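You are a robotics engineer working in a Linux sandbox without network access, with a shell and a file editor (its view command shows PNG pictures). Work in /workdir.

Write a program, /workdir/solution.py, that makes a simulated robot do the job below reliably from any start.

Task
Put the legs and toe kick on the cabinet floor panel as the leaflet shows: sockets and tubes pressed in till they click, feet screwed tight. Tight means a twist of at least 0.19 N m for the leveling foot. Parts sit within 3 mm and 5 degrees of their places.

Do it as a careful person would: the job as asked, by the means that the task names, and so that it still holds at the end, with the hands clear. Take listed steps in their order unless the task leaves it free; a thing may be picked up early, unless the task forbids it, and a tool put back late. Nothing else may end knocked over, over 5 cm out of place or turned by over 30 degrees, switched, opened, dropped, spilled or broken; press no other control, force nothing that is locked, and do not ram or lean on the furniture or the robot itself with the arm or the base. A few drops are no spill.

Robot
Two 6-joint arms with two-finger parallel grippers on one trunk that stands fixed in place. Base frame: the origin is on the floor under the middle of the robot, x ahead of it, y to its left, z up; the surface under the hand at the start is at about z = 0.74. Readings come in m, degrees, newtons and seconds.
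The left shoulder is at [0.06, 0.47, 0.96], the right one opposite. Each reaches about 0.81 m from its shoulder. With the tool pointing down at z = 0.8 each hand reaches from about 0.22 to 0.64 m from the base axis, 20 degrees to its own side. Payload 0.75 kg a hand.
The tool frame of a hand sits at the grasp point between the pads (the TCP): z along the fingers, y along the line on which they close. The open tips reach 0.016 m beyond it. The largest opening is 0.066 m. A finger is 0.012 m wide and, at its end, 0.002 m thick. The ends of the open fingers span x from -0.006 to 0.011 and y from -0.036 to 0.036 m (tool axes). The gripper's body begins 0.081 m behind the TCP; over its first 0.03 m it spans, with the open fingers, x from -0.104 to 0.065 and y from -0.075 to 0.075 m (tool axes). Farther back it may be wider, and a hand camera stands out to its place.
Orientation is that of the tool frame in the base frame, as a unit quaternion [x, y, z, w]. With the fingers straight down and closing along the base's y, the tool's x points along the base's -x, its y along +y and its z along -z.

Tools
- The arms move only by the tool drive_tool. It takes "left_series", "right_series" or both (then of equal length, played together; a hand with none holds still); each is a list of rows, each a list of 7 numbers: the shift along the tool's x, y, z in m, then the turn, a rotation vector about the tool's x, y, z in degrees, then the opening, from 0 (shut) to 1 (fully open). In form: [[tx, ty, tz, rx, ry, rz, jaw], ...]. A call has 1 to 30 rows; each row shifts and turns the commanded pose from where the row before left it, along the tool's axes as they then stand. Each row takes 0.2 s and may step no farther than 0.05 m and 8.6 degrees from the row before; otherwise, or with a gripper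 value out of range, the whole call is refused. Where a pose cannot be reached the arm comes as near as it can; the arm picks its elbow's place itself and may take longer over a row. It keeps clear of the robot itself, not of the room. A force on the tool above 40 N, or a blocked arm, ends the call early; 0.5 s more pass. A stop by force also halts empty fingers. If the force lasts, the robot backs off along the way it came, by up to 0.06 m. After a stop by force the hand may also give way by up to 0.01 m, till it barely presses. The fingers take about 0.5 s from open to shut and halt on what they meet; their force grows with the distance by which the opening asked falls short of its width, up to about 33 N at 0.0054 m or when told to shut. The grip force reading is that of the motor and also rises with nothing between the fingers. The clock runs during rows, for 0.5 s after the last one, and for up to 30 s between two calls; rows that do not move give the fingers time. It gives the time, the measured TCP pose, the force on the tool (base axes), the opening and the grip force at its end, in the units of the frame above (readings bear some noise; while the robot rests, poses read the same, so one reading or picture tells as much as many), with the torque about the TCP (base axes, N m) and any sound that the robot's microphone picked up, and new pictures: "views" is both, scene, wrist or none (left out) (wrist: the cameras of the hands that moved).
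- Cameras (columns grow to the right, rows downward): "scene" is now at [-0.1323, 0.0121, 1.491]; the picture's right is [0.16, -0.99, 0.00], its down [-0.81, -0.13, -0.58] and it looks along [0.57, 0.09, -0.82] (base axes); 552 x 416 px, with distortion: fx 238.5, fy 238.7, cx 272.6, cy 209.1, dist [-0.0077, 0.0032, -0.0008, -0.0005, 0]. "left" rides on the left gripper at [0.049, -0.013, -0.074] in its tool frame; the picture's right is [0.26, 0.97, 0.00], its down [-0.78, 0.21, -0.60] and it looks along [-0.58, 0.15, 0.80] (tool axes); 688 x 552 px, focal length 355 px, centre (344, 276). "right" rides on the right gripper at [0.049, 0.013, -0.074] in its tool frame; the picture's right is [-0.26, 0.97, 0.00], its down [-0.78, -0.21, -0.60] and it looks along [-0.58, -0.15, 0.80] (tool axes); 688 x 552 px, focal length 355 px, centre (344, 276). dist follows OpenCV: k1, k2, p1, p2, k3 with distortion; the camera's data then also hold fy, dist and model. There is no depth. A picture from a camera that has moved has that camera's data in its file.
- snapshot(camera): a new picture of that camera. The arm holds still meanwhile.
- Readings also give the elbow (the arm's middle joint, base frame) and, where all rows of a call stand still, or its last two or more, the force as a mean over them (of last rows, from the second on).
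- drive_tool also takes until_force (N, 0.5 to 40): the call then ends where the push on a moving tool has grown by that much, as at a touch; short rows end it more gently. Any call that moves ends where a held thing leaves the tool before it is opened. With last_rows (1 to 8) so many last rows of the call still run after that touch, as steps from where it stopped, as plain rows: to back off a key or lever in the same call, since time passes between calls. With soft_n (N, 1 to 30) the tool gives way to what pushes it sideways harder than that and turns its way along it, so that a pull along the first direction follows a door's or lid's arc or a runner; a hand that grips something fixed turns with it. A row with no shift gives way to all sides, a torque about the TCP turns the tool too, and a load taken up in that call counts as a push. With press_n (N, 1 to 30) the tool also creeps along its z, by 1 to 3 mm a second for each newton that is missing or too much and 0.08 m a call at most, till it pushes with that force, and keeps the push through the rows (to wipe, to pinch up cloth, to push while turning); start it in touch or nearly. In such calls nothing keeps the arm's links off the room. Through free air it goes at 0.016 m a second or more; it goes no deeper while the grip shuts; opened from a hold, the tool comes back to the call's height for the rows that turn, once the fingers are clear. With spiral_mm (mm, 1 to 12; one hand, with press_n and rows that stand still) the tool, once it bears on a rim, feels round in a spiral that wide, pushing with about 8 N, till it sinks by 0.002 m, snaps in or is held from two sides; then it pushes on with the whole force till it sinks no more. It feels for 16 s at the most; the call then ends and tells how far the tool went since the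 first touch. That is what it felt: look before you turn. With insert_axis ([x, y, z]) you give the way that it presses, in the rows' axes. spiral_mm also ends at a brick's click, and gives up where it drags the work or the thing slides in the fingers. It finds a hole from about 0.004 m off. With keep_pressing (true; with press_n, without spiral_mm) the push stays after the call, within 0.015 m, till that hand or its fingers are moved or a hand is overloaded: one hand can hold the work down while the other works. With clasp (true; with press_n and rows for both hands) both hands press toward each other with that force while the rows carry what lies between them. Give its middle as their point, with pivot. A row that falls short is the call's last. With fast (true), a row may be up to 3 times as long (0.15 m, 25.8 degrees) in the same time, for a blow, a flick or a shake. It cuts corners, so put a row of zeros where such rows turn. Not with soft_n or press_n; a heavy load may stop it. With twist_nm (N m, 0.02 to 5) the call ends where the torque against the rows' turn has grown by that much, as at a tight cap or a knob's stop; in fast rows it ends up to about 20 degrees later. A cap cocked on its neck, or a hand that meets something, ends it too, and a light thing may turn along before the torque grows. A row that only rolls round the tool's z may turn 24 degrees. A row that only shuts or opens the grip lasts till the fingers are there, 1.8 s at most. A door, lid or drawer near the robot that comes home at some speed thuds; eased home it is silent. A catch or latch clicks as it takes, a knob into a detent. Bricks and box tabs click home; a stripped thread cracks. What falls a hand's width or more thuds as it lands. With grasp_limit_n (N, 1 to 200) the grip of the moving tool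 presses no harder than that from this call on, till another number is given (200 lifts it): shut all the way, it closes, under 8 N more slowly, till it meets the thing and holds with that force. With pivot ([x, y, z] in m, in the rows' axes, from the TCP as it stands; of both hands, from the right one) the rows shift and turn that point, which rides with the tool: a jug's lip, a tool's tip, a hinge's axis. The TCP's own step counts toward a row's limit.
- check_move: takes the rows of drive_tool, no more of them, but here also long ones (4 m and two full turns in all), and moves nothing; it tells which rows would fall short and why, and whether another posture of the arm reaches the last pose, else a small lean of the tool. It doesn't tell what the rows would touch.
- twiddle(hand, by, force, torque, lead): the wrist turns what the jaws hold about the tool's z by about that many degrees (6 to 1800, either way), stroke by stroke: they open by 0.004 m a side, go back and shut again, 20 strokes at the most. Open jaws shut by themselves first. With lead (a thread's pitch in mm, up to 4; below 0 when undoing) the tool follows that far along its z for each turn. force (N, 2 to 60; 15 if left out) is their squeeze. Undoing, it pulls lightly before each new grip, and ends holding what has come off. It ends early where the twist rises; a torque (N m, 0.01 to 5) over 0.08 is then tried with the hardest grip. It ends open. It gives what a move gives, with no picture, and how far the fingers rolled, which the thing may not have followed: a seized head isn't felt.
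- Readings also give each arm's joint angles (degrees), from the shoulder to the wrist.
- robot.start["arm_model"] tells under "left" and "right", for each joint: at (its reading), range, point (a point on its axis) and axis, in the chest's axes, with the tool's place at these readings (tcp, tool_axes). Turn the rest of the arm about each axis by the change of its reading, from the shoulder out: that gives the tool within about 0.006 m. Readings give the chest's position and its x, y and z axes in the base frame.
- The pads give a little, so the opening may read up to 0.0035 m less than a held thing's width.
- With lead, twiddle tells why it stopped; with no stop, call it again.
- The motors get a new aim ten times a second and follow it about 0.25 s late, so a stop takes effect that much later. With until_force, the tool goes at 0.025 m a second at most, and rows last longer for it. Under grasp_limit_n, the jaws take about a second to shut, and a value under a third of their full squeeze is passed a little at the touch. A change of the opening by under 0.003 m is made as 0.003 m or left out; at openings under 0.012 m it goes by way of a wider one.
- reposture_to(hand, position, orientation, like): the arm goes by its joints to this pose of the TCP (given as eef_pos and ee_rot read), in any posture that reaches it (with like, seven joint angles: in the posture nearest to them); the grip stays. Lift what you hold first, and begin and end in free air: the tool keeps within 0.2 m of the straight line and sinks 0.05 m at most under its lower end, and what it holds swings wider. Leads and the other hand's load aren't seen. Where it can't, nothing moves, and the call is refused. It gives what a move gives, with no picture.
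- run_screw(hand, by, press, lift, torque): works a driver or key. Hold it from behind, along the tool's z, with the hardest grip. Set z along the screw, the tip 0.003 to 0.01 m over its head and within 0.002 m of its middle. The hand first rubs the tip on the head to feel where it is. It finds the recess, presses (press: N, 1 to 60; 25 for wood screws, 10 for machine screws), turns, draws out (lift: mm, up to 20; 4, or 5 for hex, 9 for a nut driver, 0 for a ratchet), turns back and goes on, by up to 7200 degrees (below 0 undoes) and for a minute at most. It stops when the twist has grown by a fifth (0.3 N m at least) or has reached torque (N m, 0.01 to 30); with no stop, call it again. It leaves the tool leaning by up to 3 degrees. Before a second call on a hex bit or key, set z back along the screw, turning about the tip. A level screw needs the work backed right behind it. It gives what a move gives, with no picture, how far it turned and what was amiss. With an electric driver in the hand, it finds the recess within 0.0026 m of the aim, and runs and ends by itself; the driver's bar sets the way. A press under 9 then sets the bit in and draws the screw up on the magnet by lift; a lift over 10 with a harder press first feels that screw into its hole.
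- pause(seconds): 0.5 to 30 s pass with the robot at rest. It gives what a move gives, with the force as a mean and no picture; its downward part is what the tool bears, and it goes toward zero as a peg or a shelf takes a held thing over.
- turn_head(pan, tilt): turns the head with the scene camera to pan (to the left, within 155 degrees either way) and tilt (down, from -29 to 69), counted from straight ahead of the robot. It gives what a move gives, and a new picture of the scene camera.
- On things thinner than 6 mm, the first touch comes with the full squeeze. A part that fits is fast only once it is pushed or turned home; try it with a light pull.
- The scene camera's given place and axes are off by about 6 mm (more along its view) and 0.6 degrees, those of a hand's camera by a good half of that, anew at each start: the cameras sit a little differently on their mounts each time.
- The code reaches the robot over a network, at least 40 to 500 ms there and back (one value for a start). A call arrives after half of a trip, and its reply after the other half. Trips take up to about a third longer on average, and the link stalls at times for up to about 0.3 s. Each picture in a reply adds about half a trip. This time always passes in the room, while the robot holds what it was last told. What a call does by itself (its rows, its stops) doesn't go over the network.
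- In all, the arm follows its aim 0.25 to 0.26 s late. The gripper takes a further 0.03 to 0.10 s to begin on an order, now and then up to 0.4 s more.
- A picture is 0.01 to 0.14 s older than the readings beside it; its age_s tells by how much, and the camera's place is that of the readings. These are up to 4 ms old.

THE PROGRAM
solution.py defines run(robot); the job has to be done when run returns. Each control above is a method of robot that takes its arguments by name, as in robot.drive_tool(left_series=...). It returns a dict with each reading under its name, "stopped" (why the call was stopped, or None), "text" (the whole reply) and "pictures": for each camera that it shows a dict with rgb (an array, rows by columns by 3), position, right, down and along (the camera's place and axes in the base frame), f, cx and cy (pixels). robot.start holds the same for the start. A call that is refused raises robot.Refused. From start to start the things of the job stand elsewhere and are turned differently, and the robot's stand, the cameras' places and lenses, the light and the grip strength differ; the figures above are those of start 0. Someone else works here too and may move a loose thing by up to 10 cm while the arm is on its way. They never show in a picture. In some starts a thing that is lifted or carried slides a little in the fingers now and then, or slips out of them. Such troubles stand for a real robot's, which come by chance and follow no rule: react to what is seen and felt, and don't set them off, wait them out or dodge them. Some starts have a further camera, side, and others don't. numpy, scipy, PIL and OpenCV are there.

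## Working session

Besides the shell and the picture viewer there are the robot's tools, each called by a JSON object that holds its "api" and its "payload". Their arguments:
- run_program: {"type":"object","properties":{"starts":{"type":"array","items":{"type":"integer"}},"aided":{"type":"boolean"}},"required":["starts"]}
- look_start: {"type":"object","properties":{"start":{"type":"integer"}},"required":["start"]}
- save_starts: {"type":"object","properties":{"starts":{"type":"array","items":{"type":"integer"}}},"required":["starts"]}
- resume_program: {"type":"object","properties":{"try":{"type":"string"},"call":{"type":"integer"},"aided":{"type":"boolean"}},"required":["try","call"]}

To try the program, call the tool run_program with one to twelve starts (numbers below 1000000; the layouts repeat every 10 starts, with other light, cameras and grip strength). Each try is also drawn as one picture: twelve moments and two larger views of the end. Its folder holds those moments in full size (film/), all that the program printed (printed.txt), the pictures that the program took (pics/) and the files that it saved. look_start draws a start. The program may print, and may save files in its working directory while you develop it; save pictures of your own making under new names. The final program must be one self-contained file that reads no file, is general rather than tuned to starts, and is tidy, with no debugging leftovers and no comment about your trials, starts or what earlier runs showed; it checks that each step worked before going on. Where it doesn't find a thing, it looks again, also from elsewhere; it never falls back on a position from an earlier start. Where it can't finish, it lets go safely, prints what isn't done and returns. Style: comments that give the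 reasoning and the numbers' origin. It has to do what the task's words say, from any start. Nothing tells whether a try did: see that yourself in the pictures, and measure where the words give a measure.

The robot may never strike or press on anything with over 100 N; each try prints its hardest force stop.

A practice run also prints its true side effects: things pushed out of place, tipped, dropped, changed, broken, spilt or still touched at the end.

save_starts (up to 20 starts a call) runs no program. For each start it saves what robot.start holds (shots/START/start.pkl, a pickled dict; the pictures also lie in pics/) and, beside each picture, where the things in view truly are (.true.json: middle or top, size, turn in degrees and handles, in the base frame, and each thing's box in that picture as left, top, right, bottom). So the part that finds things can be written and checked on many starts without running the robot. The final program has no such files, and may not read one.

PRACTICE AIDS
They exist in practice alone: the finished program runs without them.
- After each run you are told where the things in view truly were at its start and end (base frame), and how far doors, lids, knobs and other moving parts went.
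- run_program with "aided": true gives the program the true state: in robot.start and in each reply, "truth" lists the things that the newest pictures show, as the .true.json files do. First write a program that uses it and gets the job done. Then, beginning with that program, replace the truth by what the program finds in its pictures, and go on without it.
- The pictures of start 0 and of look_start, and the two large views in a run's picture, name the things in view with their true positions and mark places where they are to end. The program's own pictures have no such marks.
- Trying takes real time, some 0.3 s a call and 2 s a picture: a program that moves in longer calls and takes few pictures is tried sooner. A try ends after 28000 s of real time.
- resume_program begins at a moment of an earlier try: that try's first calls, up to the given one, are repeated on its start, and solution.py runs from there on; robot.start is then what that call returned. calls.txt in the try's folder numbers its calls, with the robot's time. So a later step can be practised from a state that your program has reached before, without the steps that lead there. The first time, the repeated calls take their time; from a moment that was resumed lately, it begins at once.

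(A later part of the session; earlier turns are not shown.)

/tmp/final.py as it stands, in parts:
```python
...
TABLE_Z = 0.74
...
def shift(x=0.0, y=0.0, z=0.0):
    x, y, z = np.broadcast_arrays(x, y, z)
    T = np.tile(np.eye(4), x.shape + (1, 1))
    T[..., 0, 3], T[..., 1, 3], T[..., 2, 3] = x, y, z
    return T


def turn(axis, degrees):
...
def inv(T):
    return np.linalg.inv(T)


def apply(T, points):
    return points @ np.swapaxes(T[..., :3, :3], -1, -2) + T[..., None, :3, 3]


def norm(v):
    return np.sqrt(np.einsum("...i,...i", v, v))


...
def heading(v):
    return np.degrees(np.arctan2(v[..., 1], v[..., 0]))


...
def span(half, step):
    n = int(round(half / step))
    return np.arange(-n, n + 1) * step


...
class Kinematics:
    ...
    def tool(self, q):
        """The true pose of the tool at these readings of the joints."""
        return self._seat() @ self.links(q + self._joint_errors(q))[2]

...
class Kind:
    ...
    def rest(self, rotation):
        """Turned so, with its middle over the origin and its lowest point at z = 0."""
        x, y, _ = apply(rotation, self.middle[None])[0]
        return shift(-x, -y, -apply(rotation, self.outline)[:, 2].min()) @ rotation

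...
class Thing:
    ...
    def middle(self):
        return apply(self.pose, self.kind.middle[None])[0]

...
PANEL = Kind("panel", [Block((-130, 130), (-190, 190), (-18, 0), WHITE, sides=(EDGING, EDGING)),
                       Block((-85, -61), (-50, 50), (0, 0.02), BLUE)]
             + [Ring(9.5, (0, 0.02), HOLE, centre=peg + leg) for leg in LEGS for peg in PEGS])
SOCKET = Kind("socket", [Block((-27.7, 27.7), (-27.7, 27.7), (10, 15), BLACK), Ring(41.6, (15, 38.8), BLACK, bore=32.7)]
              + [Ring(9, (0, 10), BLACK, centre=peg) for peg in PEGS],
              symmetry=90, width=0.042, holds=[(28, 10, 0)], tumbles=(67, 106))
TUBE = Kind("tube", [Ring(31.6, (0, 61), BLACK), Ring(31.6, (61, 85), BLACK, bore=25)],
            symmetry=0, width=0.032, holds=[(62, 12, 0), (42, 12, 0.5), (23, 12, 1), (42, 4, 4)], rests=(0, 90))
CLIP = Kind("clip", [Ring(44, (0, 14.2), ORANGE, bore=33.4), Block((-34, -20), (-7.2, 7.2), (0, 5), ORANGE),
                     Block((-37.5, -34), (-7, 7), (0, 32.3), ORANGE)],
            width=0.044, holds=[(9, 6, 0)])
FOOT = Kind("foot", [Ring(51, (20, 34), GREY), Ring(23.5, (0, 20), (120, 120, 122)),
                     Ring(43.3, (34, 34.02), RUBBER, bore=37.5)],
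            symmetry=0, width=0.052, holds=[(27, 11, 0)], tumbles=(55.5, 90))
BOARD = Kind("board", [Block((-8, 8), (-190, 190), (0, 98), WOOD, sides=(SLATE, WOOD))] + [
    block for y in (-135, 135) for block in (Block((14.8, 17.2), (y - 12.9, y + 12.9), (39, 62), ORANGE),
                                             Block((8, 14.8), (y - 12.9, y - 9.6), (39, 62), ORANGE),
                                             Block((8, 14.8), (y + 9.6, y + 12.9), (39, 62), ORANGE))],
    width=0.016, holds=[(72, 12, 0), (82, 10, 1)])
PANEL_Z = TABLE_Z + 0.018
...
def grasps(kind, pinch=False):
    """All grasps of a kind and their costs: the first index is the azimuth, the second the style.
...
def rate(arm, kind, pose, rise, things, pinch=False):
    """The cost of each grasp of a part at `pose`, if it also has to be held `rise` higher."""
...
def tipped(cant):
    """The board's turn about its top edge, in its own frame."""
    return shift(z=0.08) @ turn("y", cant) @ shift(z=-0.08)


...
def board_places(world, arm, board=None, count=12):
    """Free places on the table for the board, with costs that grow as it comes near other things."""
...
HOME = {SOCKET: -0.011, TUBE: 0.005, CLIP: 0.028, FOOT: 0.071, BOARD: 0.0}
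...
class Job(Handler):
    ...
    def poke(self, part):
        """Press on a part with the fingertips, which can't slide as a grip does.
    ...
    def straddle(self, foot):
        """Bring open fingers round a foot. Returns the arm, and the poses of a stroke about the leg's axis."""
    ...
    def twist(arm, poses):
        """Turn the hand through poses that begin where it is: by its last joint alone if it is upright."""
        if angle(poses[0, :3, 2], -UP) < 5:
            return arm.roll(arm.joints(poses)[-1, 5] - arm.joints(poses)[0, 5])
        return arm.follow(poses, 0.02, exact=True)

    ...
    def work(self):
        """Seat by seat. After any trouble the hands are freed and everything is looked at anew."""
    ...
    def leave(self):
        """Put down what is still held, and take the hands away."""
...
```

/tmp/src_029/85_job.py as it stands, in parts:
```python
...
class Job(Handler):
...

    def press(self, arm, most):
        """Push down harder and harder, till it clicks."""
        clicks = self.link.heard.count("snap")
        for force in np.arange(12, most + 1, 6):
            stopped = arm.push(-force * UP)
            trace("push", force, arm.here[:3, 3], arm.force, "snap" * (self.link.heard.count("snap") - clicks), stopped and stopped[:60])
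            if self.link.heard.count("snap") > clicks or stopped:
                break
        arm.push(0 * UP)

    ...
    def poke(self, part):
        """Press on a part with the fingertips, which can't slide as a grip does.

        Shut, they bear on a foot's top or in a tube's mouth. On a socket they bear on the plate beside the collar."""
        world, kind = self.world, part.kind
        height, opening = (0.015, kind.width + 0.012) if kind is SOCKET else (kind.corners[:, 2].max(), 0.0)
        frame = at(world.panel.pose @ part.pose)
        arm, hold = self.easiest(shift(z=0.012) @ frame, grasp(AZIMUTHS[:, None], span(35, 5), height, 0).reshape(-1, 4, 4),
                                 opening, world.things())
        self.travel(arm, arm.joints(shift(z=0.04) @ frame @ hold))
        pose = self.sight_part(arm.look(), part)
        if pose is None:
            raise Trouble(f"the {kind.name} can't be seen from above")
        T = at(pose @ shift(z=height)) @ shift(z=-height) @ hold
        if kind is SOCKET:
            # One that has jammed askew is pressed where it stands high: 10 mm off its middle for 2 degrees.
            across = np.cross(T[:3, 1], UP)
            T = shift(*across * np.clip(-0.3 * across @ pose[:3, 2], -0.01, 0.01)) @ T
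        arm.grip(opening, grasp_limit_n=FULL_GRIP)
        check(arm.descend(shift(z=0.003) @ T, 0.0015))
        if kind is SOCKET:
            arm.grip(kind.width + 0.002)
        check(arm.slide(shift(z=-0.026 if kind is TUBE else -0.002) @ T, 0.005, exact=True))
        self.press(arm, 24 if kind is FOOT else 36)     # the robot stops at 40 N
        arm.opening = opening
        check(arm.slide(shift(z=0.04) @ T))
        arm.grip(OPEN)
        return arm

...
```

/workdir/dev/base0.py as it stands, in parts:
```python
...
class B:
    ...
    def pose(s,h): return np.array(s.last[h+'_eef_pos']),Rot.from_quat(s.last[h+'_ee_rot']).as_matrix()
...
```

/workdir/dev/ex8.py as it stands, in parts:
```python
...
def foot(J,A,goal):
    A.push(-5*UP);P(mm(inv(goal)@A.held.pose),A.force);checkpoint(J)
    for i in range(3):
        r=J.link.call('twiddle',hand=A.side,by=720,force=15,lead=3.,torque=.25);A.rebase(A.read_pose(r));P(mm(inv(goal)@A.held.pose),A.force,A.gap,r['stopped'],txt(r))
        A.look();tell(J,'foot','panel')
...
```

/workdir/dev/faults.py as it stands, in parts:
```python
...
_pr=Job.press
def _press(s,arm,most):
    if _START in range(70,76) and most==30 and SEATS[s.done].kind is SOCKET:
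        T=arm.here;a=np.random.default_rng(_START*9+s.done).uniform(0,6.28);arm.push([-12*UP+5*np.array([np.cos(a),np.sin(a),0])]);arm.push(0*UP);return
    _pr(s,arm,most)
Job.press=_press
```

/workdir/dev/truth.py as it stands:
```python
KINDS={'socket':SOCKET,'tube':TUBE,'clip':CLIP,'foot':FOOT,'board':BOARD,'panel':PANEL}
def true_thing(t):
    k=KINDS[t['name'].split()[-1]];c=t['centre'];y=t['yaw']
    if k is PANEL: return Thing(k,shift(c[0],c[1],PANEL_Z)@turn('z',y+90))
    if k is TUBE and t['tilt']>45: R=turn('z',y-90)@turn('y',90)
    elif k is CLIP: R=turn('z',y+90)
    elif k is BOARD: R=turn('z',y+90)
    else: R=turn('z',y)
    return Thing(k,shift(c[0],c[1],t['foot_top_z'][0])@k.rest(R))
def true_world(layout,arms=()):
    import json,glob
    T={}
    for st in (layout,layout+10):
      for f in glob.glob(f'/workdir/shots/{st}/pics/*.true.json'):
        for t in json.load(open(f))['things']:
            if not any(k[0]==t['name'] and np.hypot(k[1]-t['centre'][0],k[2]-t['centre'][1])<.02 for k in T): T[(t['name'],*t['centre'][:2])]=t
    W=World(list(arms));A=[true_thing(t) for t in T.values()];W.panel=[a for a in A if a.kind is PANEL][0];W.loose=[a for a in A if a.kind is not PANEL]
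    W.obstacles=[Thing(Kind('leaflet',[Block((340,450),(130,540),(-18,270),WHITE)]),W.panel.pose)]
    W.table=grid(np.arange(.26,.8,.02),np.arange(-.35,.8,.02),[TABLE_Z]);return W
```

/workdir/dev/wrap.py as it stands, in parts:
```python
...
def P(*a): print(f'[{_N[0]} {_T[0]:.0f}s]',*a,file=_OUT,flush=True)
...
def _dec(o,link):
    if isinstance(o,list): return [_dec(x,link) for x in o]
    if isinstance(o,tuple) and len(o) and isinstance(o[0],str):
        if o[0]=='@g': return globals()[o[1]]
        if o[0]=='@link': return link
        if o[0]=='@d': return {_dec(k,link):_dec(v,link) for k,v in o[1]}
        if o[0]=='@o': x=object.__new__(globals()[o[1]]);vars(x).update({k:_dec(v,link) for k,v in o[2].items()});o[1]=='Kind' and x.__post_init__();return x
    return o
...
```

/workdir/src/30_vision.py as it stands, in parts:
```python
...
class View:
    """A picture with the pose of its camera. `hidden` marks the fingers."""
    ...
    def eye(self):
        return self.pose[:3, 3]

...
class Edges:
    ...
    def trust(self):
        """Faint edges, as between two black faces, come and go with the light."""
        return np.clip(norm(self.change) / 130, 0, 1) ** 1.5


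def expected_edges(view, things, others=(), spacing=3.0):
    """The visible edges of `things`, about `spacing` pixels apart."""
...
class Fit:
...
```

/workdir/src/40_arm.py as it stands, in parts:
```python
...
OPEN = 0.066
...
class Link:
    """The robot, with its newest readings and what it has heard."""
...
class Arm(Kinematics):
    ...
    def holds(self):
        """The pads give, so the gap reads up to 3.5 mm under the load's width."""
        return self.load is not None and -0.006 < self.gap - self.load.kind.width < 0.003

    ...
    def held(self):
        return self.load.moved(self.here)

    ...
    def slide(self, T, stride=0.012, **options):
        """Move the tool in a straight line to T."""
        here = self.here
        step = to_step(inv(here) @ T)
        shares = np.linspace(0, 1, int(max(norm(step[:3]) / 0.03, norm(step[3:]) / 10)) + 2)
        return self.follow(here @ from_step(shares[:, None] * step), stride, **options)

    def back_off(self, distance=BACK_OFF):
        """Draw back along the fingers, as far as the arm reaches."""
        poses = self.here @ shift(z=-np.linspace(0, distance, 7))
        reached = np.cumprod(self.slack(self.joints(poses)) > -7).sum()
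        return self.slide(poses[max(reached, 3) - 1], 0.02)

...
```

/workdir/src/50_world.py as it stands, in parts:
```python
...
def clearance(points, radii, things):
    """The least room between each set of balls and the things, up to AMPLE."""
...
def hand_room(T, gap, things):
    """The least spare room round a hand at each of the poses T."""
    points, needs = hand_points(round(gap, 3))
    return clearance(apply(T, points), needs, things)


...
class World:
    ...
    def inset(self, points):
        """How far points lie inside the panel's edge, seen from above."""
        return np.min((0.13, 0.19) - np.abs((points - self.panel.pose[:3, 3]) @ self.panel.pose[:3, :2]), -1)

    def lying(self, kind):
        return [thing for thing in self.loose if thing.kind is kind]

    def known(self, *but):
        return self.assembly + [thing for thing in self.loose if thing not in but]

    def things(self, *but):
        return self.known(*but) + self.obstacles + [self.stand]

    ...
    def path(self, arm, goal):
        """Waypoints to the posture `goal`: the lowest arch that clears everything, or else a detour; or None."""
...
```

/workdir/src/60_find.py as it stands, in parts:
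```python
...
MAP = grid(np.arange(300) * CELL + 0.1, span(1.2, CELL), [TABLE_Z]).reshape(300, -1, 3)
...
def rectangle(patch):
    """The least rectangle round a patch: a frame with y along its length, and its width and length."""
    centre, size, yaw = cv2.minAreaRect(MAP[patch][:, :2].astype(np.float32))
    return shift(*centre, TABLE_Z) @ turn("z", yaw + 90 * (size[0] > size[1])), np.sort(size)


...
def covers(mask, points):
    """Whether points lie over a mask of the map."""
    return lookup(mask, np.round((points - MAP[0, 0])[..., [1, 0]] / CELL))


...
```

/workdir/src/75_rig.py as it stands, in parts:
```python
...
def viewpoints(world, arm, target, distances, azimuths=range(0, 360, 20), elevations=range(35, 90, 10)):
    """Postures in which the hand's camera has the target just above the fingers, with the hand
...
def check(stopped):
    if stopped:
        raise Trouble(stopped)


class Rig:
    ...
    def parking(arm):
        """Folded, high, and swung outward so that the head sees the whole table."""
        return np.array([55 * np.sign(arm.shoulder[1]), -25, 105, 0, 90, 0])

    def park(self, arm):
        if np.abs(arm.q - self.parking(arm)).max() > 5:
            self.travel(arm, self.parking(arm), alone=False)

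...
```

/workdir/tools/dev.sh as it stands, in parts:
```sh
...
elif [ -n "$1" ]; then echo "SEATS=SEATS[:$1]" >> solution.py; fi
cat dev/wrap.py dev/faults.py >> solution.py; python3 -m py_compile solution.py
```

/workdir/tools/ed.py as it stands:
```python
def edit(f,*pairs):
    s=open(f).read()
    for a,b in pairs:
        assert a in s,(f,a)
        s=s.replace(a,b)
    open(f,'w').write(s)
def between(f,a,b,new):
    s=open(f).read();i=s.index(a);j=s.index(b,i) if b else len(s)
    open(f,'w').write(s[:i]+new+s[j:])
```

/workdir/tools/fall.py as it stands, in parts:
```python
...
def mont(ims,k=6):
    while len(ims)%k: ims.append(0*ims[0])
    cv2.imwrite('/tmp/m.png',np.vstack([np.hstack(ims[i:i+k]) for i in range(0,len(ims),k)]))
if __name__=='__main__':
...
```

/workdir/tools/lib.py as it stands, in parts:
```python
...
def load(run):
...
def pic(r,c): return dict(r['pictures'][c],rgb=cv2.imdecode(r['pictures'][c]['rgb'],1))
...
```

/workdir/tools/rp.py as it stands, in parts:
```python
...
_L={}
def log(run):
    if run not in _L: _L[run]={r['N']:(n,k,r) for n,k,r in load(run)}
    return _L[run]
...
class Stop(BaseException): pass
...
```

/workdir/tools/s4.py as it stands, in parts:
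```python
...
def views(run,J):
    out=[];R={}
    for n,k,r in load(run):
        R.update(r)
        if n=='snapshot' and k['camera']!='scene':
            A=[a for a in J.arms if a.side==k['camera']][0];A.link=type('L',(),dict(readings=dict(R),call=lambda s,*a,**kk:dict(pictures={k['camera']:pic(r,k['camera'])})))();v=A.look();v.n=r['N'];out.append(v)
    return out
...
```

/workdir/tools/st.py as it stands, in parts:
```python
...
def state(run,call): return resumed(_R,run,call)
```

```bash
cd /workdir && sed -n 1,40p tools/rp.py | cut -c1-200; cat tools/snaps.py | cut -c1-250
```

```text
# replay helpers: J=state(run,call); v=view(J,n)
exec(open('/workdir/tools/lib.py').read())
exec(open('/workdir/dev/truth.py').read())
_w=open('/workdir/dev/wrap.py').read();exec(_w[_w.index('def _enc'):_w.index('def checkpoint')])
def mm(T): return (to_step(T)*[1000,1000,1000,1,1,1]).round(1)
_L={}
def log(run):
    if run not in _L: _L[run]={r['N']:(n,k,r) for n,k,r in load(run)}
    return _L[run]
class Fake:
    Refused=KeyError
    def __init__(s,run): s.L=log(run);s.start=s.L[min(s.L)][2];s.n=0
    def snapshot(s,camera): r=s.L[s.n][2];return dict(r,pictures={camera:pic(r,camera)})
def goto(J,n):
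    R=J.link.robot;R.n=n
    for k in sorted(R.L):
        if k<=n: J.link.readings.update({a:b for a,b in R.L[k][2].items() if a!='pictures'})
def state(run,n):
    d=sorted(glob.glob(f'/workdir/runs/{run}*'))[0];f=[x for x in sorted(glob.glob(d+'/state*.pk')) if int(x[-7:-3])<=n][-1]
    J=_dec(pickle.load(open(f,'rb')),Link(Fake(run)));J.world.arms=J.arms;J.errors=(Trouble,KeyError);goto(J,n)
    if not hasattr(J.world,'stand'): J.world.stand=World(J.arms).stand;J.world.head=J.head
    J.__dict__.setdefault('threaded',False)
    for a in J.arms: a.shunned=getattr(a,'shunned',[])
    return J
def view(J,n):
    goto(J,n);c=J.link.robot.L[n][1]['camera'];return J.arms[c=='right'].look()
def truths(run,n):
    t=log(run)[n][2].get('truth',[]);return t['things'] if isinstance(t,dict) else t
class Stop(BaseException): pass
class Tape(Fake):
    def __getattr__(s,name):
        def f(**k):
            if s.n+1 not in s.L or s.n>=s.until: raise Stop('end')
            nm,kk,r=s.L[s.n+1]
            if nm!=name or (name=='snapshot' and kk!=k): raise Stop(f'diverged at {s.n+1}: {nm} {name}')
            s.n+=1;return dict(r,pictures={c:pic(r,c) for c in r.get('pictures',{})})
        return f
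    snapshot=property(lambda s:s.__getattr__('snapshot'))
def replay(run,n,until=99999,before=None):
    """from the last checkpoint <= n, the present code runs on the logged replies; returns J and the locals of the frames at the trouble"""
# sounds per run, by seat
exec(open('tools/rp.py').read())
import re
for d in sorted(glob.glob(f'runs/{sys.argv[1]}*')):
    run=d[5:];done=[int(m[1]) for l in open(d+'/out.txt') if (m:=re.match(r'\[(\d+) \d+s\] DONE',l))]
    print(run[-2:],*[f"{np.searchsorted(done,n)}:{r['heard']}" for n,(nm,k,r) in log(run).items() if r.get('heard')]);_L.clear()
```

```bash
cd /workdir && cat > /tmp/a.py <<'EOF'
exec(open('tools/rp.py').read())
L=log('030_start89')
for n in range(168,194):
    nm,k,r=L[n];print(n,nm,r.get('heard'),r['left_ft_force'],r['left_eef_pos'][2],(r['stopped'] or '')[:150]) if n>183 or r.get('heard') else 0
EOF
python3 /tmp/a.py; grep -h "off \[" runs/030_start8*/out.txt | awk '{print}' | wc -l
```

```text
184 drive_tool None [-1.4, 0.2, 2.7] 0.7825 
185 drive_tool None [-2.1, 0.2, -0.4] 0.7826 
186 drive_tool snap [-1.4, -0.1, 14.1] 0.7798 
187 drive_tool None [1.2, 1.4, 18.4] 0.7793 
188 drive_tool None [0.3, 2.8, 25.8] 0.7792 
189 drive_tool None [1.5, 2.5, 30.2] 0.779 
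190 drive_tool None [1.2, 2.0, 38.9] 0.7784 
191 drive_tool None [-2.4, -1.1, 2.9] 0.7788 stopped in row 3 (left hand): the force on the tool passed its limit at 48 N (the readings are from after the stop); the commanded pose is now the mea
192 drive_tool None [-0.8, -0.5, -1.1] 0.7788 
193 drive_tool None [0.0, 0.0, -3.8] 0.8208 
189
```

```bash
cd /workdir && python3 - <<'EOF'
import sys;sys.path.insert(0,'tools')
from ed import *
edit('src/85_job.py',('''    def press(self, arm, most):
        """Push down harder and harder, till it clicks."""
        clicks = self.link.heard.count("snap")
''','''    def press(self, arm, most, clicks=0):
        """Push down harder and harder, till there is one more click than `clicks`."""
'''),
('''        check(arm.slide(shift(z=-0.026 if kind is TUBE else -0.002) @ T, 0.005, exact=True))
        self.press(arm, 24 if kind is FOOT else 36)     # the robot stops at 40 N''',
'''        clicks = self.link.heard.count("snap")
        check(arm.slide(shift(z=-0.026 if kind is TUBE else -0.002) @ T, 0.005, exact=True))
        self.press(arm, 24 if kind is FOOT else 36, clicks)     # the robot stops at 40 N'''))
edit('dev/faults.py',("def _press(s,arm,most):","def _press(s,arm,most,*a):"),("_pr(s,arm,most)","_pr(s,arm,most,*a)"))
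EOF
cat tools/p3.py | cut -c1-240; echo ----; cat tools/far.py | cut -c1-240 | head -20; cat tools/lib.py | cut -c1-200 | head -30
```

```text
exec(open('tools/st.py').read())
def trace(*w): print('   ',*w)
def job(lay):
    S=pickle.load(open(f'shots/{lay}/start.pkl','rb'));R=type('R',(),dict(start=S,Refused=KeyError))();J=Job(R);W=J.world=true_world(lay,J.arms)
    L=load(f'015_start{lay}');J.link.readings.update(L[-1][2]);p=pic(L[-1][2],'scene');v=View(p,camera_pose(p));T=find_panel(v,[]);v.pose=W.panel.pose@inv(T)@v.pose;find_room(v,W);W.head=v.pose
    corners = np.concatenate([apply(thing.pose, thing.kind.corners) for thing in W.known()]);seen = np.zeros(IN_REACH.shape, bool)
    seen[tuple(np.round((corners - MAP[0, 0])[:, :2] / CELL).astype(int).T)] = True
    W.table = MAP[::5, ::5][(grown(hull(seen), -0.02) & grown(W.top, -0.04))[::5, ::5]]
    def take(c): W.loose.remove(c.part);J.c=c;J.n+=1
    J.take=take;J.drag=lambda c:setattr(c.part,"pose",c.place);J.set_down=lambda a,p:W.loose.append(replace(J.c.part,pose=p));J.install=lambda c,s:W.fitted.append(replace(s));J.n=0
    def finish(s,a):
        if s.kind is FOOT: print('    strokes',[(len(t),angle(t[0,:3,2],-UP).round() if len(t) else 0) for t in [screw_stroke(W,a,W.panel.pose@s.pose) for a in J.arms]])
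        return True
    J.finish=finish;J.aim_clip=lambda *a:0;return J
def checkpoint(J): pass
if __name__=='__main__':
  for lay in map(int,sys.argv[1:]):
    t=time.time();J=job(lay);print('LAYOUT',lay)
    try:
        while J.done<15: J.done+=J.advance(SEATS[J.done])
    except Trouble as e: print('FAIL',e)
    print('carries',J.n,'%.0fs'%(time.time()-t))
----
exec(open('tools/st.py').read())
import json
# how much farther could the farthest parts of each layout lie?
for lay in map(int,sys.argv[1:]):
    S=pickle.load(open(f'shots/{lay}/start.pkl','rb'));R=type('R',(),dict(start=S,Refused=KeyError))();J=Job(R);W=true_world(lay,J.arms)
    out=[]
    for p in W.loose:
        a=min(J.arms,key=lambda a:norm(a.shoulder-p.middle));d=norm((p.middle-a.shoulder)[:2])
        if d<0.66 or p.kind is BOARD: continue
        u=unit((p.middle-a.shoulder)*[1,1,0]);c=[]
        for k in (0,.005,.01,.015,.02,.03,.04): c.append(hardship(W,p.moved(shift(*(u*k))),[]))
        out.append(f'{p.kind.name} {d:.3f} '+' '.join('%.0f'%x for x in c))
    print(lay,*out,sep=' | ')
import glob,pickle,sys,time
sys.path.insert(0,'/workdir/tools')
for _f in sorted(glob.glob('/workdir/src/[0-8]*.py')): exec(compile(open(_f).read(),_f,'exec'))
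from mont import mont
np.set_printoptions(precision=4,suppress=True,linewidth=200)
def draw(view,things,others=(),zoom=1,box=None,spacing=3):
    im=np.clip(view.rgb[...,::-1],0,255).astype(np.uint8).copy()
    im=(255*(im/255.)**.75).astype(np.uint8)
    im[view.hidden]=im[view.hidden]*.8+[40,0,0]
    e=expected_edges(view,things,others,spacing) if things else None
    if box=='auto':
        u=view.project(e.points);c=(u.min(0)+u.max(0))/2;r=np.ptp(u,axis=0).max()/2+12;box=[int(max(0,c[0]-r)),int(max(0,c[1]-r)),int(c[0]+r),int(c[1]+r)];zoom=zoom/(2*r)
    box=box or [0,0,im.shape[1],im.shape[0]]
    im=cv2.resize(im[box[1]:box[3],box[0]:box[2]],None,fx=zoom,fy=zoom,interpolation=cv2.INTER_CUBIC)
    if e is not None:
      g=find_edges(view,e,1.2)
      for u,k in zip(view.project(e.points),g):
        cv2.circle(im,tuple(((u-box[:2]+.5)*zoom*16-8).astype(int)),16 if zoom>1.5 else 10,(0,255,0) if abs(k)<.8 else (0,0,255),-1,cv2.LINE_AA,4)
    return im
def dims(make,x0,obs,sigma,iters=6,free=None,scales=(3,2,1.5,1.2,1.2,1.2)):
    """obs: list of [views, pose, others]; fits dims x (mm) and the poses jointly"""
    x=np.array(x0,float);n=len(x)
    for it in range(iters):
        A=np.eye(n)*.05;b=np.zeros(n);sc=scales[min(it,len(scales)-1)];tot=[0,0];K=make(x);Ks=[make(x+np.eye(n)[k]*1e-3) for k in range(n)]
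        for o in obs:
            th=Thing(K,o[1]);f=fit(o[0],[th],o[2],at(th.pose),sigma,(sc,));o[1]=f.move@o[1];th=Thing(K,o[1]);Js=[];gs=[];tot[0]+=f.found;tot[1]+=f.sought
            for v in o[0]:
                e=expected_edges(v,[th],o[2]);g=find_edges(v,e,sc);ok=~np.isnan(g)
                if not ok.any(): continue
                eye=apply(inv(th.pose),v.eye[None])[0];step=3*norm(th.middle-v.eye)/v.focal[0]
```

```bash
cd /workdir && cat tools/st.py | cut -c1-200 | head; cat > /tmp/a.py <<'EOF'
exec(open('tools/rp.py').read())
import json
A={k:[] for k in('socket','clip','tube','foot')}
for lay in range(10):
    J=state(f'030_start8{lay}',110);W=J.world;t=MAP[W.top];T=true_world(lay);p=T.panel.pose[:3,3];b=T.lying(BOARD)[0]
    ob=np.concatenate([apply(o.pose,o.kind.corners) for o in W.obstacles]) if W.obstacles else np.zeros((1,3))
    print(lay,'tab x %.2f y %.2f %.2f'%(t[:,0].min(),t[:,1].min(),t[:,1].max()),'panel',p[:2],'rel tab %.3f %.3f'%(p[0]-t[:,0].min(),p[1]-(t[:,1].min()+t[:,1].max())/2),'board',(b.pose[:2,3]-p[:2]),heading(b.pose[:3,0]).round(),'leaf',(ob.min(0)[:2]-p[:2]).round(2),(ob.max(0)[:2]-p[:2]).round(2));_L.clear()
    for x in T.loose:
        if x.kind is not BOARD: A[x.kind.name].append([lay,*(x.middle-p)[:2],*x.middle[:2],min(norm(x.middle[:2]-s) for s in np.array([[.06,.47],[.06,-.47]])),min(norm((x.middle-y.middle)[:2]) for y in T.loose if y is not x)])
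for k,v in A.items():
    v=np.array(v);print(k,'rel',v[:,1:3].min(0),v[:,1:3].max(0),'abs',v[:,3:5].min(0),v[:,3:5].max(0),'far',np.sort(v[:,5])[-4:],'nn',v[:,6].min())
    print('   odd',[(int(r[0]),*r[1:3].round(2)) for r in v if abs(r[2])<.235])
im=np.full((700,1300,3),255,np.uint8)
for (k,v),c in zip(A.items(),[(0,0,0),(0,140,255),(255,0,0),(0,160,0)]):
    for r in v: cv2.putText(im,str(int(r[0])),(int(650-r[2]*1000),int(450-r[1]*1000)),0,.5,c,2)
cv2.rectangle(im,(650-190,450-130),(650+190,450+130),(0,0,255));cv2.imwrite('/tmp/m.png',im)
EOF
python3 /tmp/a.py | sed 's/np.float64//g'
```

```text
exec(open('tools/lib.py').read())
exec(open('dev/truth.py').read())
_w=open('dev/wrap.py').read();_N=[0];_JOB=[None]
import pickle as _pk,glob as _glob
exec(_w[_w.index('def mm('):_w.index('def save(')]);exec(_w[_w.index('def _enc('):_w.index('class _Logged')])
class _R: start={}
def state(run,call): return resumed(_R,run,call)
0 tab x 0.23 y -0.43 0.91 panel [0.362 0.261] rel tab 0.130 0.023 board [ 0.1734 -0.0228] -2.0 leaf [0.25 0.1 ] [0.64 0.58]
1 tab x 0.25 y -0.47 0.87 panel [0.425 0.2  ] rel tab 0.173 0.000 board [ 0.2125 -0.0262] -10.0 leaf [0.23 0.18] [0.45 0.62]
2 tab x 0.24 y -0.57 0.77 panel [0.416 0.133] rel tab 0.176 0.031 board [0.1924 0.0895] 6.0 leaf [0.31 0.05] [0.76 0.53]
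3 tab x 0.24 y -0.47 0.87 panel [0.406 0.228] rel tab 0.162 0.028 board [ 0.2254 -0.0794] -8.0 leaf [0.26 0.16] [0.57 0.62]
4 tab x 0.25 y -0.48 0.86 panel [0.419 0.224] rel tab 0.167 0.030 board [ 0.2446 -0.0502] 178.0 leaf [0.31 0.15] [0.93 0.61]
5 tab x 0.25 y -0.56 0.78 panel [0.425 0.1  ] rel tab 0.177 -0.006 board [0.1714 0.    ] 0.0 leaf [0.23 0.19] [0.85 0.68]
6 tab x 0.24 y -0.52 0.82 panel [0.421 0.151] rel tab 0.177 0.005 board [ 0.2344 -0.0518] -165.0 leaf [0.19 0.19] [0.63 0.67]
7 tab x 0.23 y -0.48 0.86 panel [0.425 0.2  ] rel tab 0.193 0.006 board [ 0.2614 -0.0252] 2.0 leaf [0.3  0.14] [0.45 0.63]
8 tab x 0.23 y -0.53 0.81 panel [0.356 0.166] rel tab 0.128 0.024 board [ 0.1794 -0.0121] 1.0 leaf [0.3  0.16] [0.83 0.66]
9 tab x 0.24 y -0.32 1.02 panel [0.357 0.36 ] rel tab 0.117 0.014 board [ 0.1684 -0.109 ] 0.0 leaf [0.28 0.15] [0.93 0.62]
socket rel [-0.129  0.244] [0.233 0.508] abs [0.256 0.37 ] [0.658 0.8  ] far [0.498  0.5002 0.5012 0.6122] nn 0.08367795408588818
   odd []
clip rel [-0.116 -0.004] [0.254 0.468] abs [0.254 0.096] [0.679 0.682] far [0.5449 0.5505 0.5523 0.7232] nn 0.07810249675906661
   odd [(5, (0.25), (-0.0))]
tube rel [-0.102 -0.517] [ 0.312 -0.1  ] abs [ 0.312 -0.349] [0.675 0.107] far [0.6976 0.7146 0.7267 0.7426] nn 0.05514526271584894
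   odd [(0, (0.26), (-0.19)), (2, (0.22), (-0.18)), (5, (-0.07), (-0.22)), (7, (0.2), (-0.15)), (8, (0.31), (-0.1))]
foot rel [-0.105 -0.506] [ 0.308 -0.031] abs [ 0.283 -0.374] [0.673 0.329] far [0.6674 0.6767 0.6777 0.6784] nn 0.07217340230306453
   odd [(0, (0.31), (-0.05)), (9, (0.27), (-0.23)), (9, (0.29), (-0.03))]
```

View /tmp/m.png

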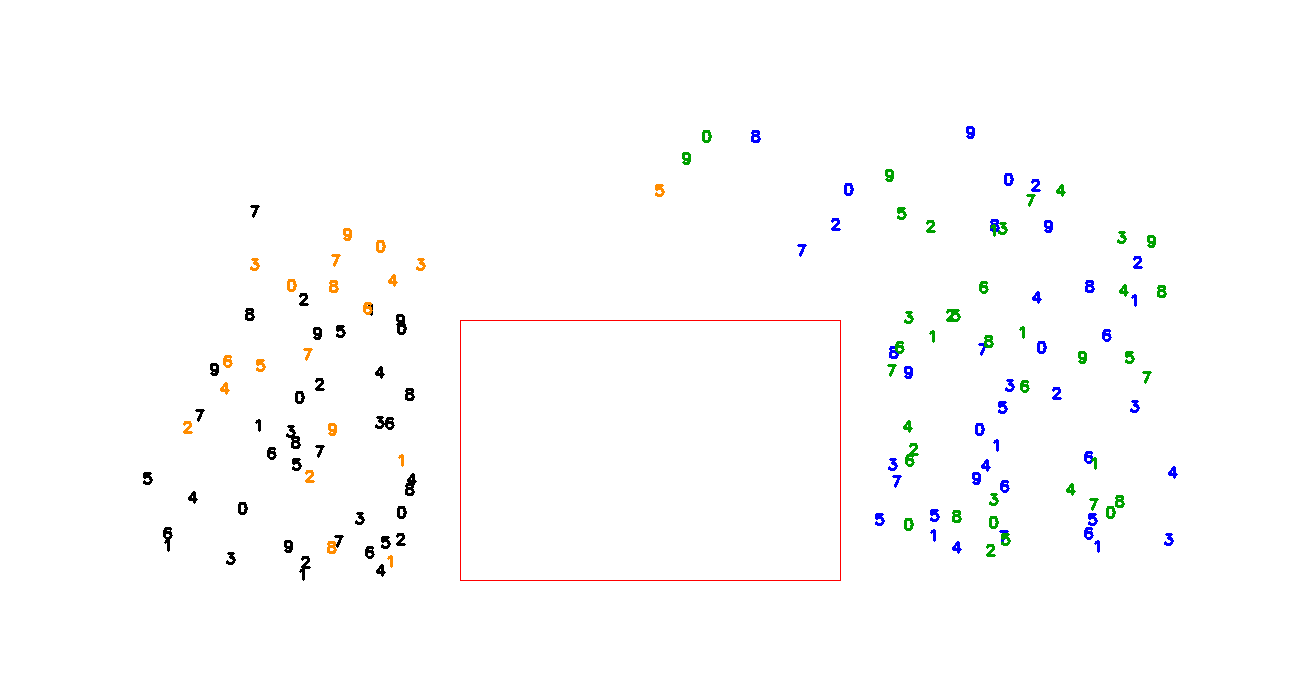

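```bash
cd /workdir && cat > tools/kin.py <<'EOF'
# kinematic stand-in: the real Job on random layouts with perfect perception. usage: kin.py FROM TO [v]
import os;os.environ['OMP_NUM_THREADS']=os.environ['OPENBLAS_NUM_THREADS']='1'
exec(open('/workdir/tools/rp.py').read());cv2.setNumThreads(1)
import copy,traceback
V=len(sys.argv)>3;NOTE=[]
def trace(*w):
    if V and (str(w[0]).startswith(('==','DONE','screw'))): print('  ',*w)
    if w[0]=='TROUBLE': NOTE.append(f'{JJ.done}:{w[1]}');V and traceback.print_exc(limit=-3)
    if w[0]=='TROUBLE' and len(NOTE)>8: raise Stop('stuck')
    if w[0]=='screw' and w[2]<10: NOTE.append(f'stroke{w[2]}')
def checkpoint(J): pass
def base(lay):
    f=f'/tmp/base{lay}.pk'
    if not os.path.exists(f):
        run=f'030_start8{lay}';d=f'/workdir/runs/{run}';L=log(run);S=L[0][2]
        pickle.dump((pickle.load(open(sorted(glob.glob(d+'/state*.pk'))[0],'rb')),dict(S,pictures={c:pic(S,c) for c in S['pictures']})),open(f,'wb'));_L.clear()
    e,S=pickle.load(open(f,'rb'));J=_dec(e,Link(type('R',(),dict(start=S))()));J.world.arms=J.arms;J.errors=(Trouble,);return J,S
def layout(seed):
    g=np.random.default_rng(seed);J,S=base(seed%10);W=J.world;u=g.uniform
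    p=np.array([u(.35,.435),W.panel.pose[1,3]+u(-.025,.025)]);W.panel=Thing(PANEL,shift(*p,PANEL_Z)@turn('z',u(-4,4)));W.loose=[]
    def ok(t,gap):
        pts=apply(t.pose,t.kind.outline)
        return W.inset(pts).max()<-.018 and covers(W.top,pts).all() and all(cKDTree(apply(o.pose,o.kind.outline)[:,:2]).query(pts[:,:2])[0].min()>gap for o in W.loose) and clearance(pts,0,W.obstacles)>.015
    while True:
        b=Thing(BOARD,shift(min(p[0]+u(.165,.27),.7),p[1]+u(-.11,.09),TABLE_Z)@turn('z',u(-15,15)+180*(u()<.25)))
        if ok(b,0): break
    W.loose=[b]
    for k in [CLIP]*2+[SOCKET,TUBE,FOOT]*4:
        behind=u()<(.04 if k in(CLIP,SOCKET) else .1)
        for n in range(9999):
            y=p[1]+(u(-.25,.1) if behind and n<300 else u(.24,.51) if k in(CLIP,SOCKET) else u(-.52,-.22));x=u(.255,.68)
            t=Thing(k,shift(x,y,TABLE_Z)@turn('z',u(0,360))@k.rest(turn('y',90*(k is TUBE))),2.5);d=min(norm((t.middle-a.shoulder)[:2]) for a in J.arms)
            if d<(.745 if k is not SOCKET or behind else .63) and (x>b.pose[0,3] or abs(y-p[1])>.22) and ok(t,.02): W.loose.append(t);break
    for a in J.arms: a._q=J.parking(a).astype(float);a.opening=OPEN;a.fake_gap=None
    J.S=S;return J
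Arm.q=property(lambda s:s._q);Arm.here=property(lambda s:s.tool(s._q));Arm.force=np.zeros(3)
Arm.gap=property(lambda s:s.load.kind.width if s.load else s.opening)
def _move(s,w,*a,**k):
    q=np.array(w[-1],float)
    if not np.isfinite(q).all(): return 'out of reach'
    s._q=q
Arm.move=_move;Arm.command=Arm.confirm_aim=Arm.push=Arm.calibrate=lambda *a,**k:None
def _roll(s,d,**k): s._q=s._q+[0,0,0,0,0,d]
Arm.roll=_roll
_BL={}
def _call(s,c,camera=None,**k): return dict(pictures={camera:JJ.S['pictures'][camera]})
Link.call=_call
_vi=View.__init__
def _view(s,p,pose):
    s.pose=pose;s.focal=np.array([p['f'],p.get('fy',p['f'])]);s.centre=np.array([p['cx'],p['cy']])-.5;s.lens=p.get('dist');s.hidden=np.zeros(p['rgb'].shape[:2],bool)
View.__init__=_view
def fit(views,things,others,*a,**k):
    n=expected_edges(views[0],things,others).trust.sum()
    if len(things)==1 and n<(15 if things[0].kind is BOARD else 30): NOTE.append(f'{JJ.done}:dim-{things[0].kind.name}{n:.0f}')
    return Fit(np.eye(4),n,n)
search=fit
def fit_part(v,p,o,*a): return fit([v],[p],o)
check_ends=lambda *a:False
def _wig(s,arm,rim): check(arm.slide(shift(z=-.006)@rim@inv(arm.load.pose)));return True
Job.wiggle_in=_wig
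def _press(s,arm,most,*a):
    if arm.load: check(arm.slide(shift(z=PANEL_Z+HOME[arm.load.kind]-arm.held.pose[2,3])@arm.here));s.link.heard+=' snap'
Job.press=_press
def _screw(s,foot,seat):
    arm,st=s.straddle(foot);s.threaded=True
    for z in (0,-.012):
        check(arm.slide(shift(z=z)@st[0]) or s.twist(arm,shift(z=z)@st) or s.twist(arm,shift(z=z)@st[::-1]))
    foot.pose=seat.pose;check(arm.back_off(.045));return True
Job.screw=_screw
_fin=Job.finish
def _finish(s,seat,arm):
    if seat.kind in(SOCKET,TUBE) and POKE: s.poke(s.world.fitted[-1])
    return _fin(s,seat,arm)
Job.finish=_finish;POKE=True
def _survey(s):
    for a in s.arms: s.park(a)
    for p in s.world.loose if s.world.table is None else []:
        if p.kind is not BOARD and not any(viewpoints(s.world,a,p.middle,(.2,.26,.34))[0].size for a in s.arms): NOTE.append('unseen '+p.kind.name)
Job.survey=_survey;Job.get_bearings=lambda s:None
_tk=Job.take
def _take(s,c): s.n+=1;_tk(s,c)
Job.take=_take
def draw_world(W,f='/tmp/m.png'):
    im=np.full((650,1400,3),255,np.uint8);P=lambda p:(int(700-(p[1]-.2)*1000),int(850-p[0]*1000))
    for t in W.known()+W.obstacles:
        for p in apply(t.pose,t.kind.outline): cv2.circle(im,P(p),1,dict(socket=(0,0,0),clip=(0,140,255),tube=(255,0,0),foot=(0,160,0)).get(t.kind.name,(120,120,120)),-1)
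    for p in W.table if W.table is not None else []: cv2.circle(im,P(p),0,(0,0,255))
    cv2.imwrite(f,im)
if __name__=='__main__':
  for seed in range(int(sys.argv[1]),int(sys.argv[2])):
    t=time.time();JJ=J=layout(seed);J.world.table=None;J.n=0;NOTE.clear();_p=print
    import io,contextlib
    try:
        with contextlib.redirect_stdout(sys.stdout if V else io.StringIO()): J.work();J.leave()
    except Stop: pass
    except Exception: NOTE.append('CRASH '+traceback.format_exc()[-300:])
    print(seed,'OK' if J.done==15 else f'FAIL{J.done}','n',J.n,'%.0fs'%(time.time()-t),*list(dict.fromkeys(NOTE)),flush=True)
    if V: draw_world(J.world)
EOF
for l in 0 1 2 3 4 5 6 7 8 9; do python3 -c "
import sys;sys.argv=['x'];__name__='x';exec(open('tools/kin.py').read());base($l)"; done; timeout 500 python3 tools/kin.py 0 3 | cut -c1-400
```

```text
0 OK n 21 22s
1 OK n 20 13s 4:dim-tube0
2 OK n 22 18s
```

```bash
cd /workdir && (python3 tools/kin.py 3 33 > /tmp/k1.txt 2>&1 &) ; timeout 570 python3 tools/kin.py 33 60 > /tmp/k2.txt 2>&1; cat /tmp/k1.txt /tmp/k2.txt | awk 'NF>5' | cut -c1-260; cat /tmp/k1.txt /tmp/k2.txt | wc -l
```

```text
3 OK n 18 14s 4:dim-tube0 6:dim-tube0
5 FAIL7 n 10 13s 0:dim-panel0 0:dim-socket0 7:no hand can bring the tube at the front left
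6 FAIL13 n 18 16s 4:dim-tube0 13:no hand can bring the foot at the front left
14 OK n 20 18s 4:dim-tube0 6:dim-tube0
15 OK n 20 13s 0:dim-panel0 0:dim-socket0
16 OK n 20 13s 4:dim-tube0
17 OK n 21 15s 4:dim-tube0
18 OK n 20 23s 4:dim-tube0
23 OK n 21 13s 4:dim-tube0
25 OK n 24 24s 0:dim-panel0 0:dim-socket0
34 OK n 18 15s 4:dim-tube0
35 FAIL13 n 19 17s 13:no hand can bring the foot at the front left
37 OK n 19 11s 4:dim-tube0 6:dim-tube0
38 OK n 22 21s 4:dim-tube0
40 OK n 18 19s 6:dim-tube0
41 OK n 18 12s 4:dim-tube0 6:dim-tube0
45 OK n 20 13s 0:dim-panel0 0:dim-socket0
48 OK n 21 22s 4:dim-tube0
51 OK n 21 13s 4:dim-tube0
53 OK n 20 14s 4:dim-tube0
54 OK n 20 15s 4:dim-tube0
55 OK n 21 18s 0:dim-panel0 0:dim-socket0
57 OK n 22 14s 4:dim-tube0
58 OK n 19 12s 4:dim-tube0
50
```

```bash
cd /workdir && python3 tools/kin.py 5 6 v 2>&1 | grep -v DONE | cut -c1-150 | awk '!s[$0]++' | head -30; cp /tmp/m.png /tmp/m5.png;  python3 tools/kin.py 6 7 v 2>&1 | grep -v DONE | cut -c1-150 | awk '!s[$0]++' | grep -E "make|drag|foot" | head -12; cp /tmp/m.png /tmp/m6.png; python3 tools/kin.py 35 36 v 2>&1 | grep -v DONE | cut -c1-150 | awk '!s[$0]++' | grep -E "make|drag|foot" | head -12; python3 -c "
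import cv2,numpy as np
cv2.imwrite('/tmp/m.png',np.vstack([cv2.resize(cv2.imread(f),None,fx=.7,fy=.7,interpolation=cv2.INTER_AREA) for f in('/tmp/m5.png','/tmp/m6.png','/tmp/m.png')]))"
```

```text
Traceback (most recent call last):
  File "/workdir/src/85_job.py", line 545, in work
    if self.advance(seat):
       ~~~~~~~~~~~~^^^^^^
  File "/workdir/src/85_job.py", line 510, in advance
    carry = self.plan(world.lying(seat.kind), seat)
  File "/workdir/src/85_job.py", line 462, in plan
    raise Trouble(f"no hand can bring {describe(seat)}")
Trouble: no hand can bring the tube at the front left
   == the socket at the rear right left 4.8 True 0.0 tilts 30.0 30.0
   == the socket at the rear left left 1.0 True 0.0 tilts 0.0 0.0
   == the socket at the front right left 2.0 True 0.0 tilts 10.0 10.0
   == the socket at the front left left 2.7 True 0.0 tilts 20.0 20.0
   == the tube at the rear right right 8.9 True 0.0 tilts 30.0 60.0
   == the tube at the rear left right 11.0 False 0.0 tilts 30.0 60.0
   == the tube at the rear left left 0.0 True 0.0 tilts 0.0 0.0
   == the tube at the front right right 13.8 False 0.0 tilts 20.0 20.0
   == the tube at the front right right 8.2 False 0.0 tilts 30.0 60.0
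   == the tube at the front right right 0.0 True 0.0 tilts 0.0 0.0
While fitting the tube at the front left: no hand can bring the tube at the front left
5 FAIL7 n 10 12s 0:dim-panel0 0:dim-socket0 7:no hand can bring the tube at the front left
Trouble: no hand can bring the foot at the front left
   == the foot at the rear right right 1.1 True 0.0 tilts 20.0 20.0
   == the foot at the rear left left 5.9 True 0.0 tilts 30.0 30.0
   == the foot at the front right right 0.0 True 0.0 tilts 0.0 0.0
While fitting the foot at the front left: no hand can bring the foot at the front left
6 FAIL13 n 18 17s 4:dim-tube0 13:no hand can bring the foot at the front left
Trouble: no hand can bring the foot at the front left
   == the foot at the rear right right 0.4 True 0.0 tilts 10.0 10.0
   == the foot at the rear left right 4.4 False 0.0 tilts 10.0 10.0
   == the foot at the rear left left 0.0 True 0.0 tilts 0.0 0.0
   == the foot at the front right right 0.0 True 0.0 tilts 0.0 0.0
While fitting the foot at the front left: no hand can bring the foot at the front left
35 FAIL13 n 19 16s 13:no hand can bring the foot at the front left
```

View /tmp/m.png

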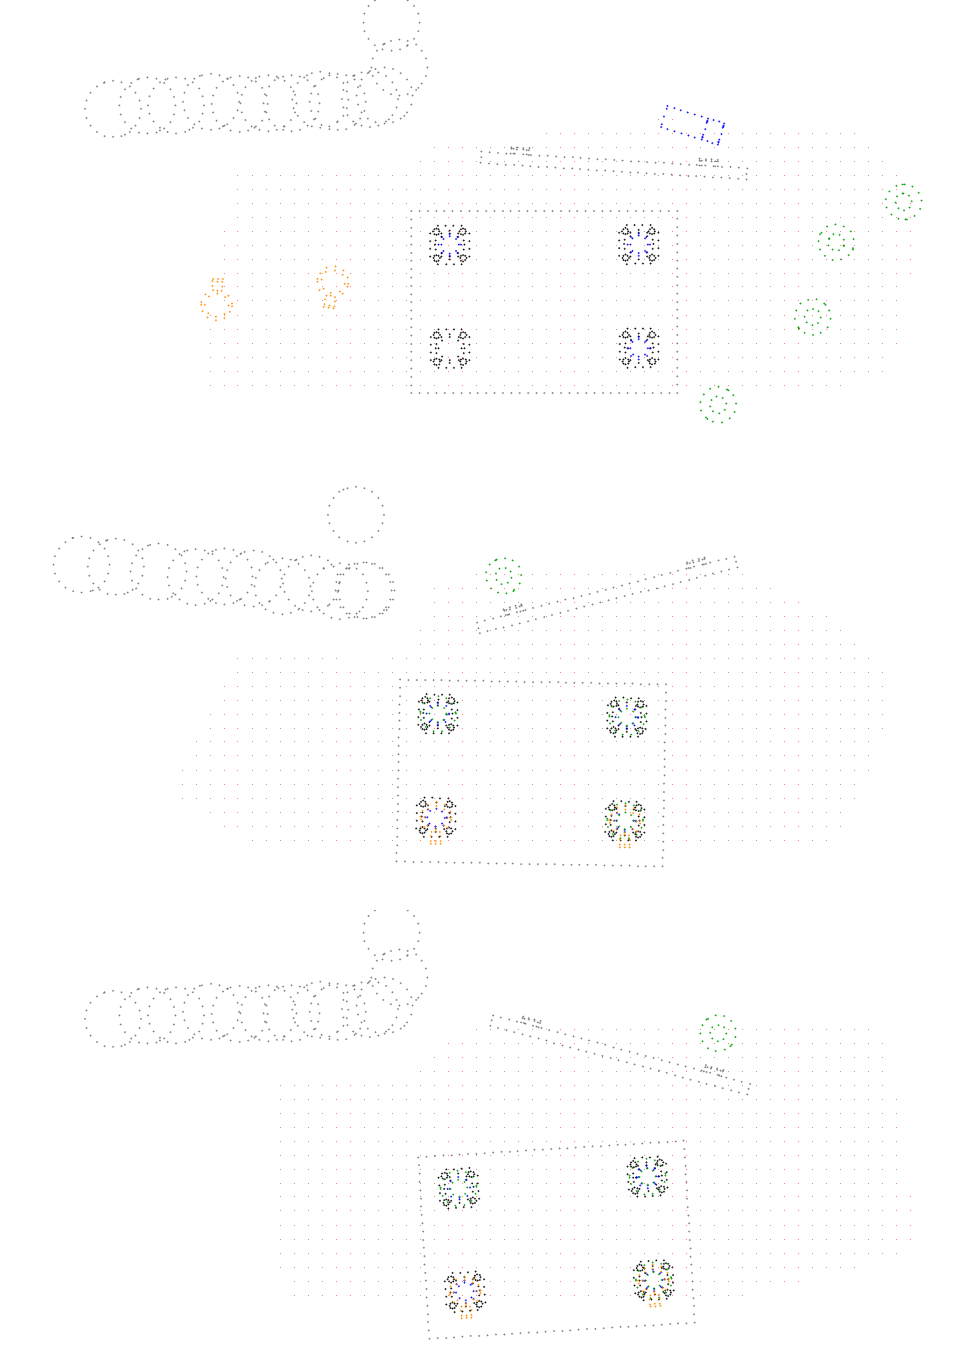

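```bash
cd /workdir && cat > /tmp/a.py <<'EOF'
import sys;seeds=list(map(int,sys.argv[1:]));sys.argv=['x'];__name__='x';exec(open('tools/kin.py').read())
for seed in seeds:
    JJ=J=layout(seed);W=J.world;b=W.lying(BOARD)[0];things=W.things(b);holds=grasps(BOARD)[0];print(seed,b.pose[:2,3],heading(b.pose[:3,0]).round())
    for arm in W.arms:
        o=[]
        for cant in span(35,5):
            pose=b.pose@tipped(cant);c=rate(arm,BOARD,pose,.03,things);live=np.isfinite(c)
            if live.any():
                c2=c[live]+np.where(hand_room(pose@holds[live],OPEN,[b])>.002,0,np.inf);o.append('%d:%.1f/%.1f/%.0f'%(cant,c.min(),c2.min(),1000*clearance(apply(pose,BOARD.outline),0,things)))
        print('  ',arm.side,*o,len(board_places(W,arm,b)))
EOF
python3 /tmp/a.py 5 6 35
```

```text
5 [0.6134 0.0231] -3.0
   left -35:3.0/3.2/-7 -30:3.3/3.7/-6 -25:4.4/4.4/-0 24
   right -35:4.5/4.5/-7 -30:5.3/5.5/-6 24
6 [0.65   0.0327] 14.0
   left -35:5.9/6.6/0 24
   right 24
35 [0.6431 0.0142] -15.0
   left 24
   right 24
```

```bash
cd /workdir && sed -i "s/NOTE.append(f'{JJ.done}:dim-{things\[0\].kind.name}{n:.0f}')/NOTE.append(f'{JJ.done}:dim-{things[0].kind.name}{n:.0f}@'+'<'.join(f.name for f in traceback.extract_stack()[-2:-6:-1] if f.name not in('fit_part','_finish','advance','work','finish')))/" tools/kin.py && (python3 tools/kin.py 100 200 > /tmp/k1.txt 2>&1 &) ; python3 tools/kin.py 14 16; cat /tmp/k2.txt | tail -3
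```

```text
14 OK n 20 17s 4:dim-tube0@sight_part<examine 6:dim-tube0@sight_part<examine
15 OK n 20 12s 0:dim-panel0@sight_assembly<sight_part<examine 0:dim-socket0@sight_part<examine
57 OK n 22 14s 4:dim-tube0
58 OK n 19 12s 4:dim-tube0
59 OK n 20 14s
```

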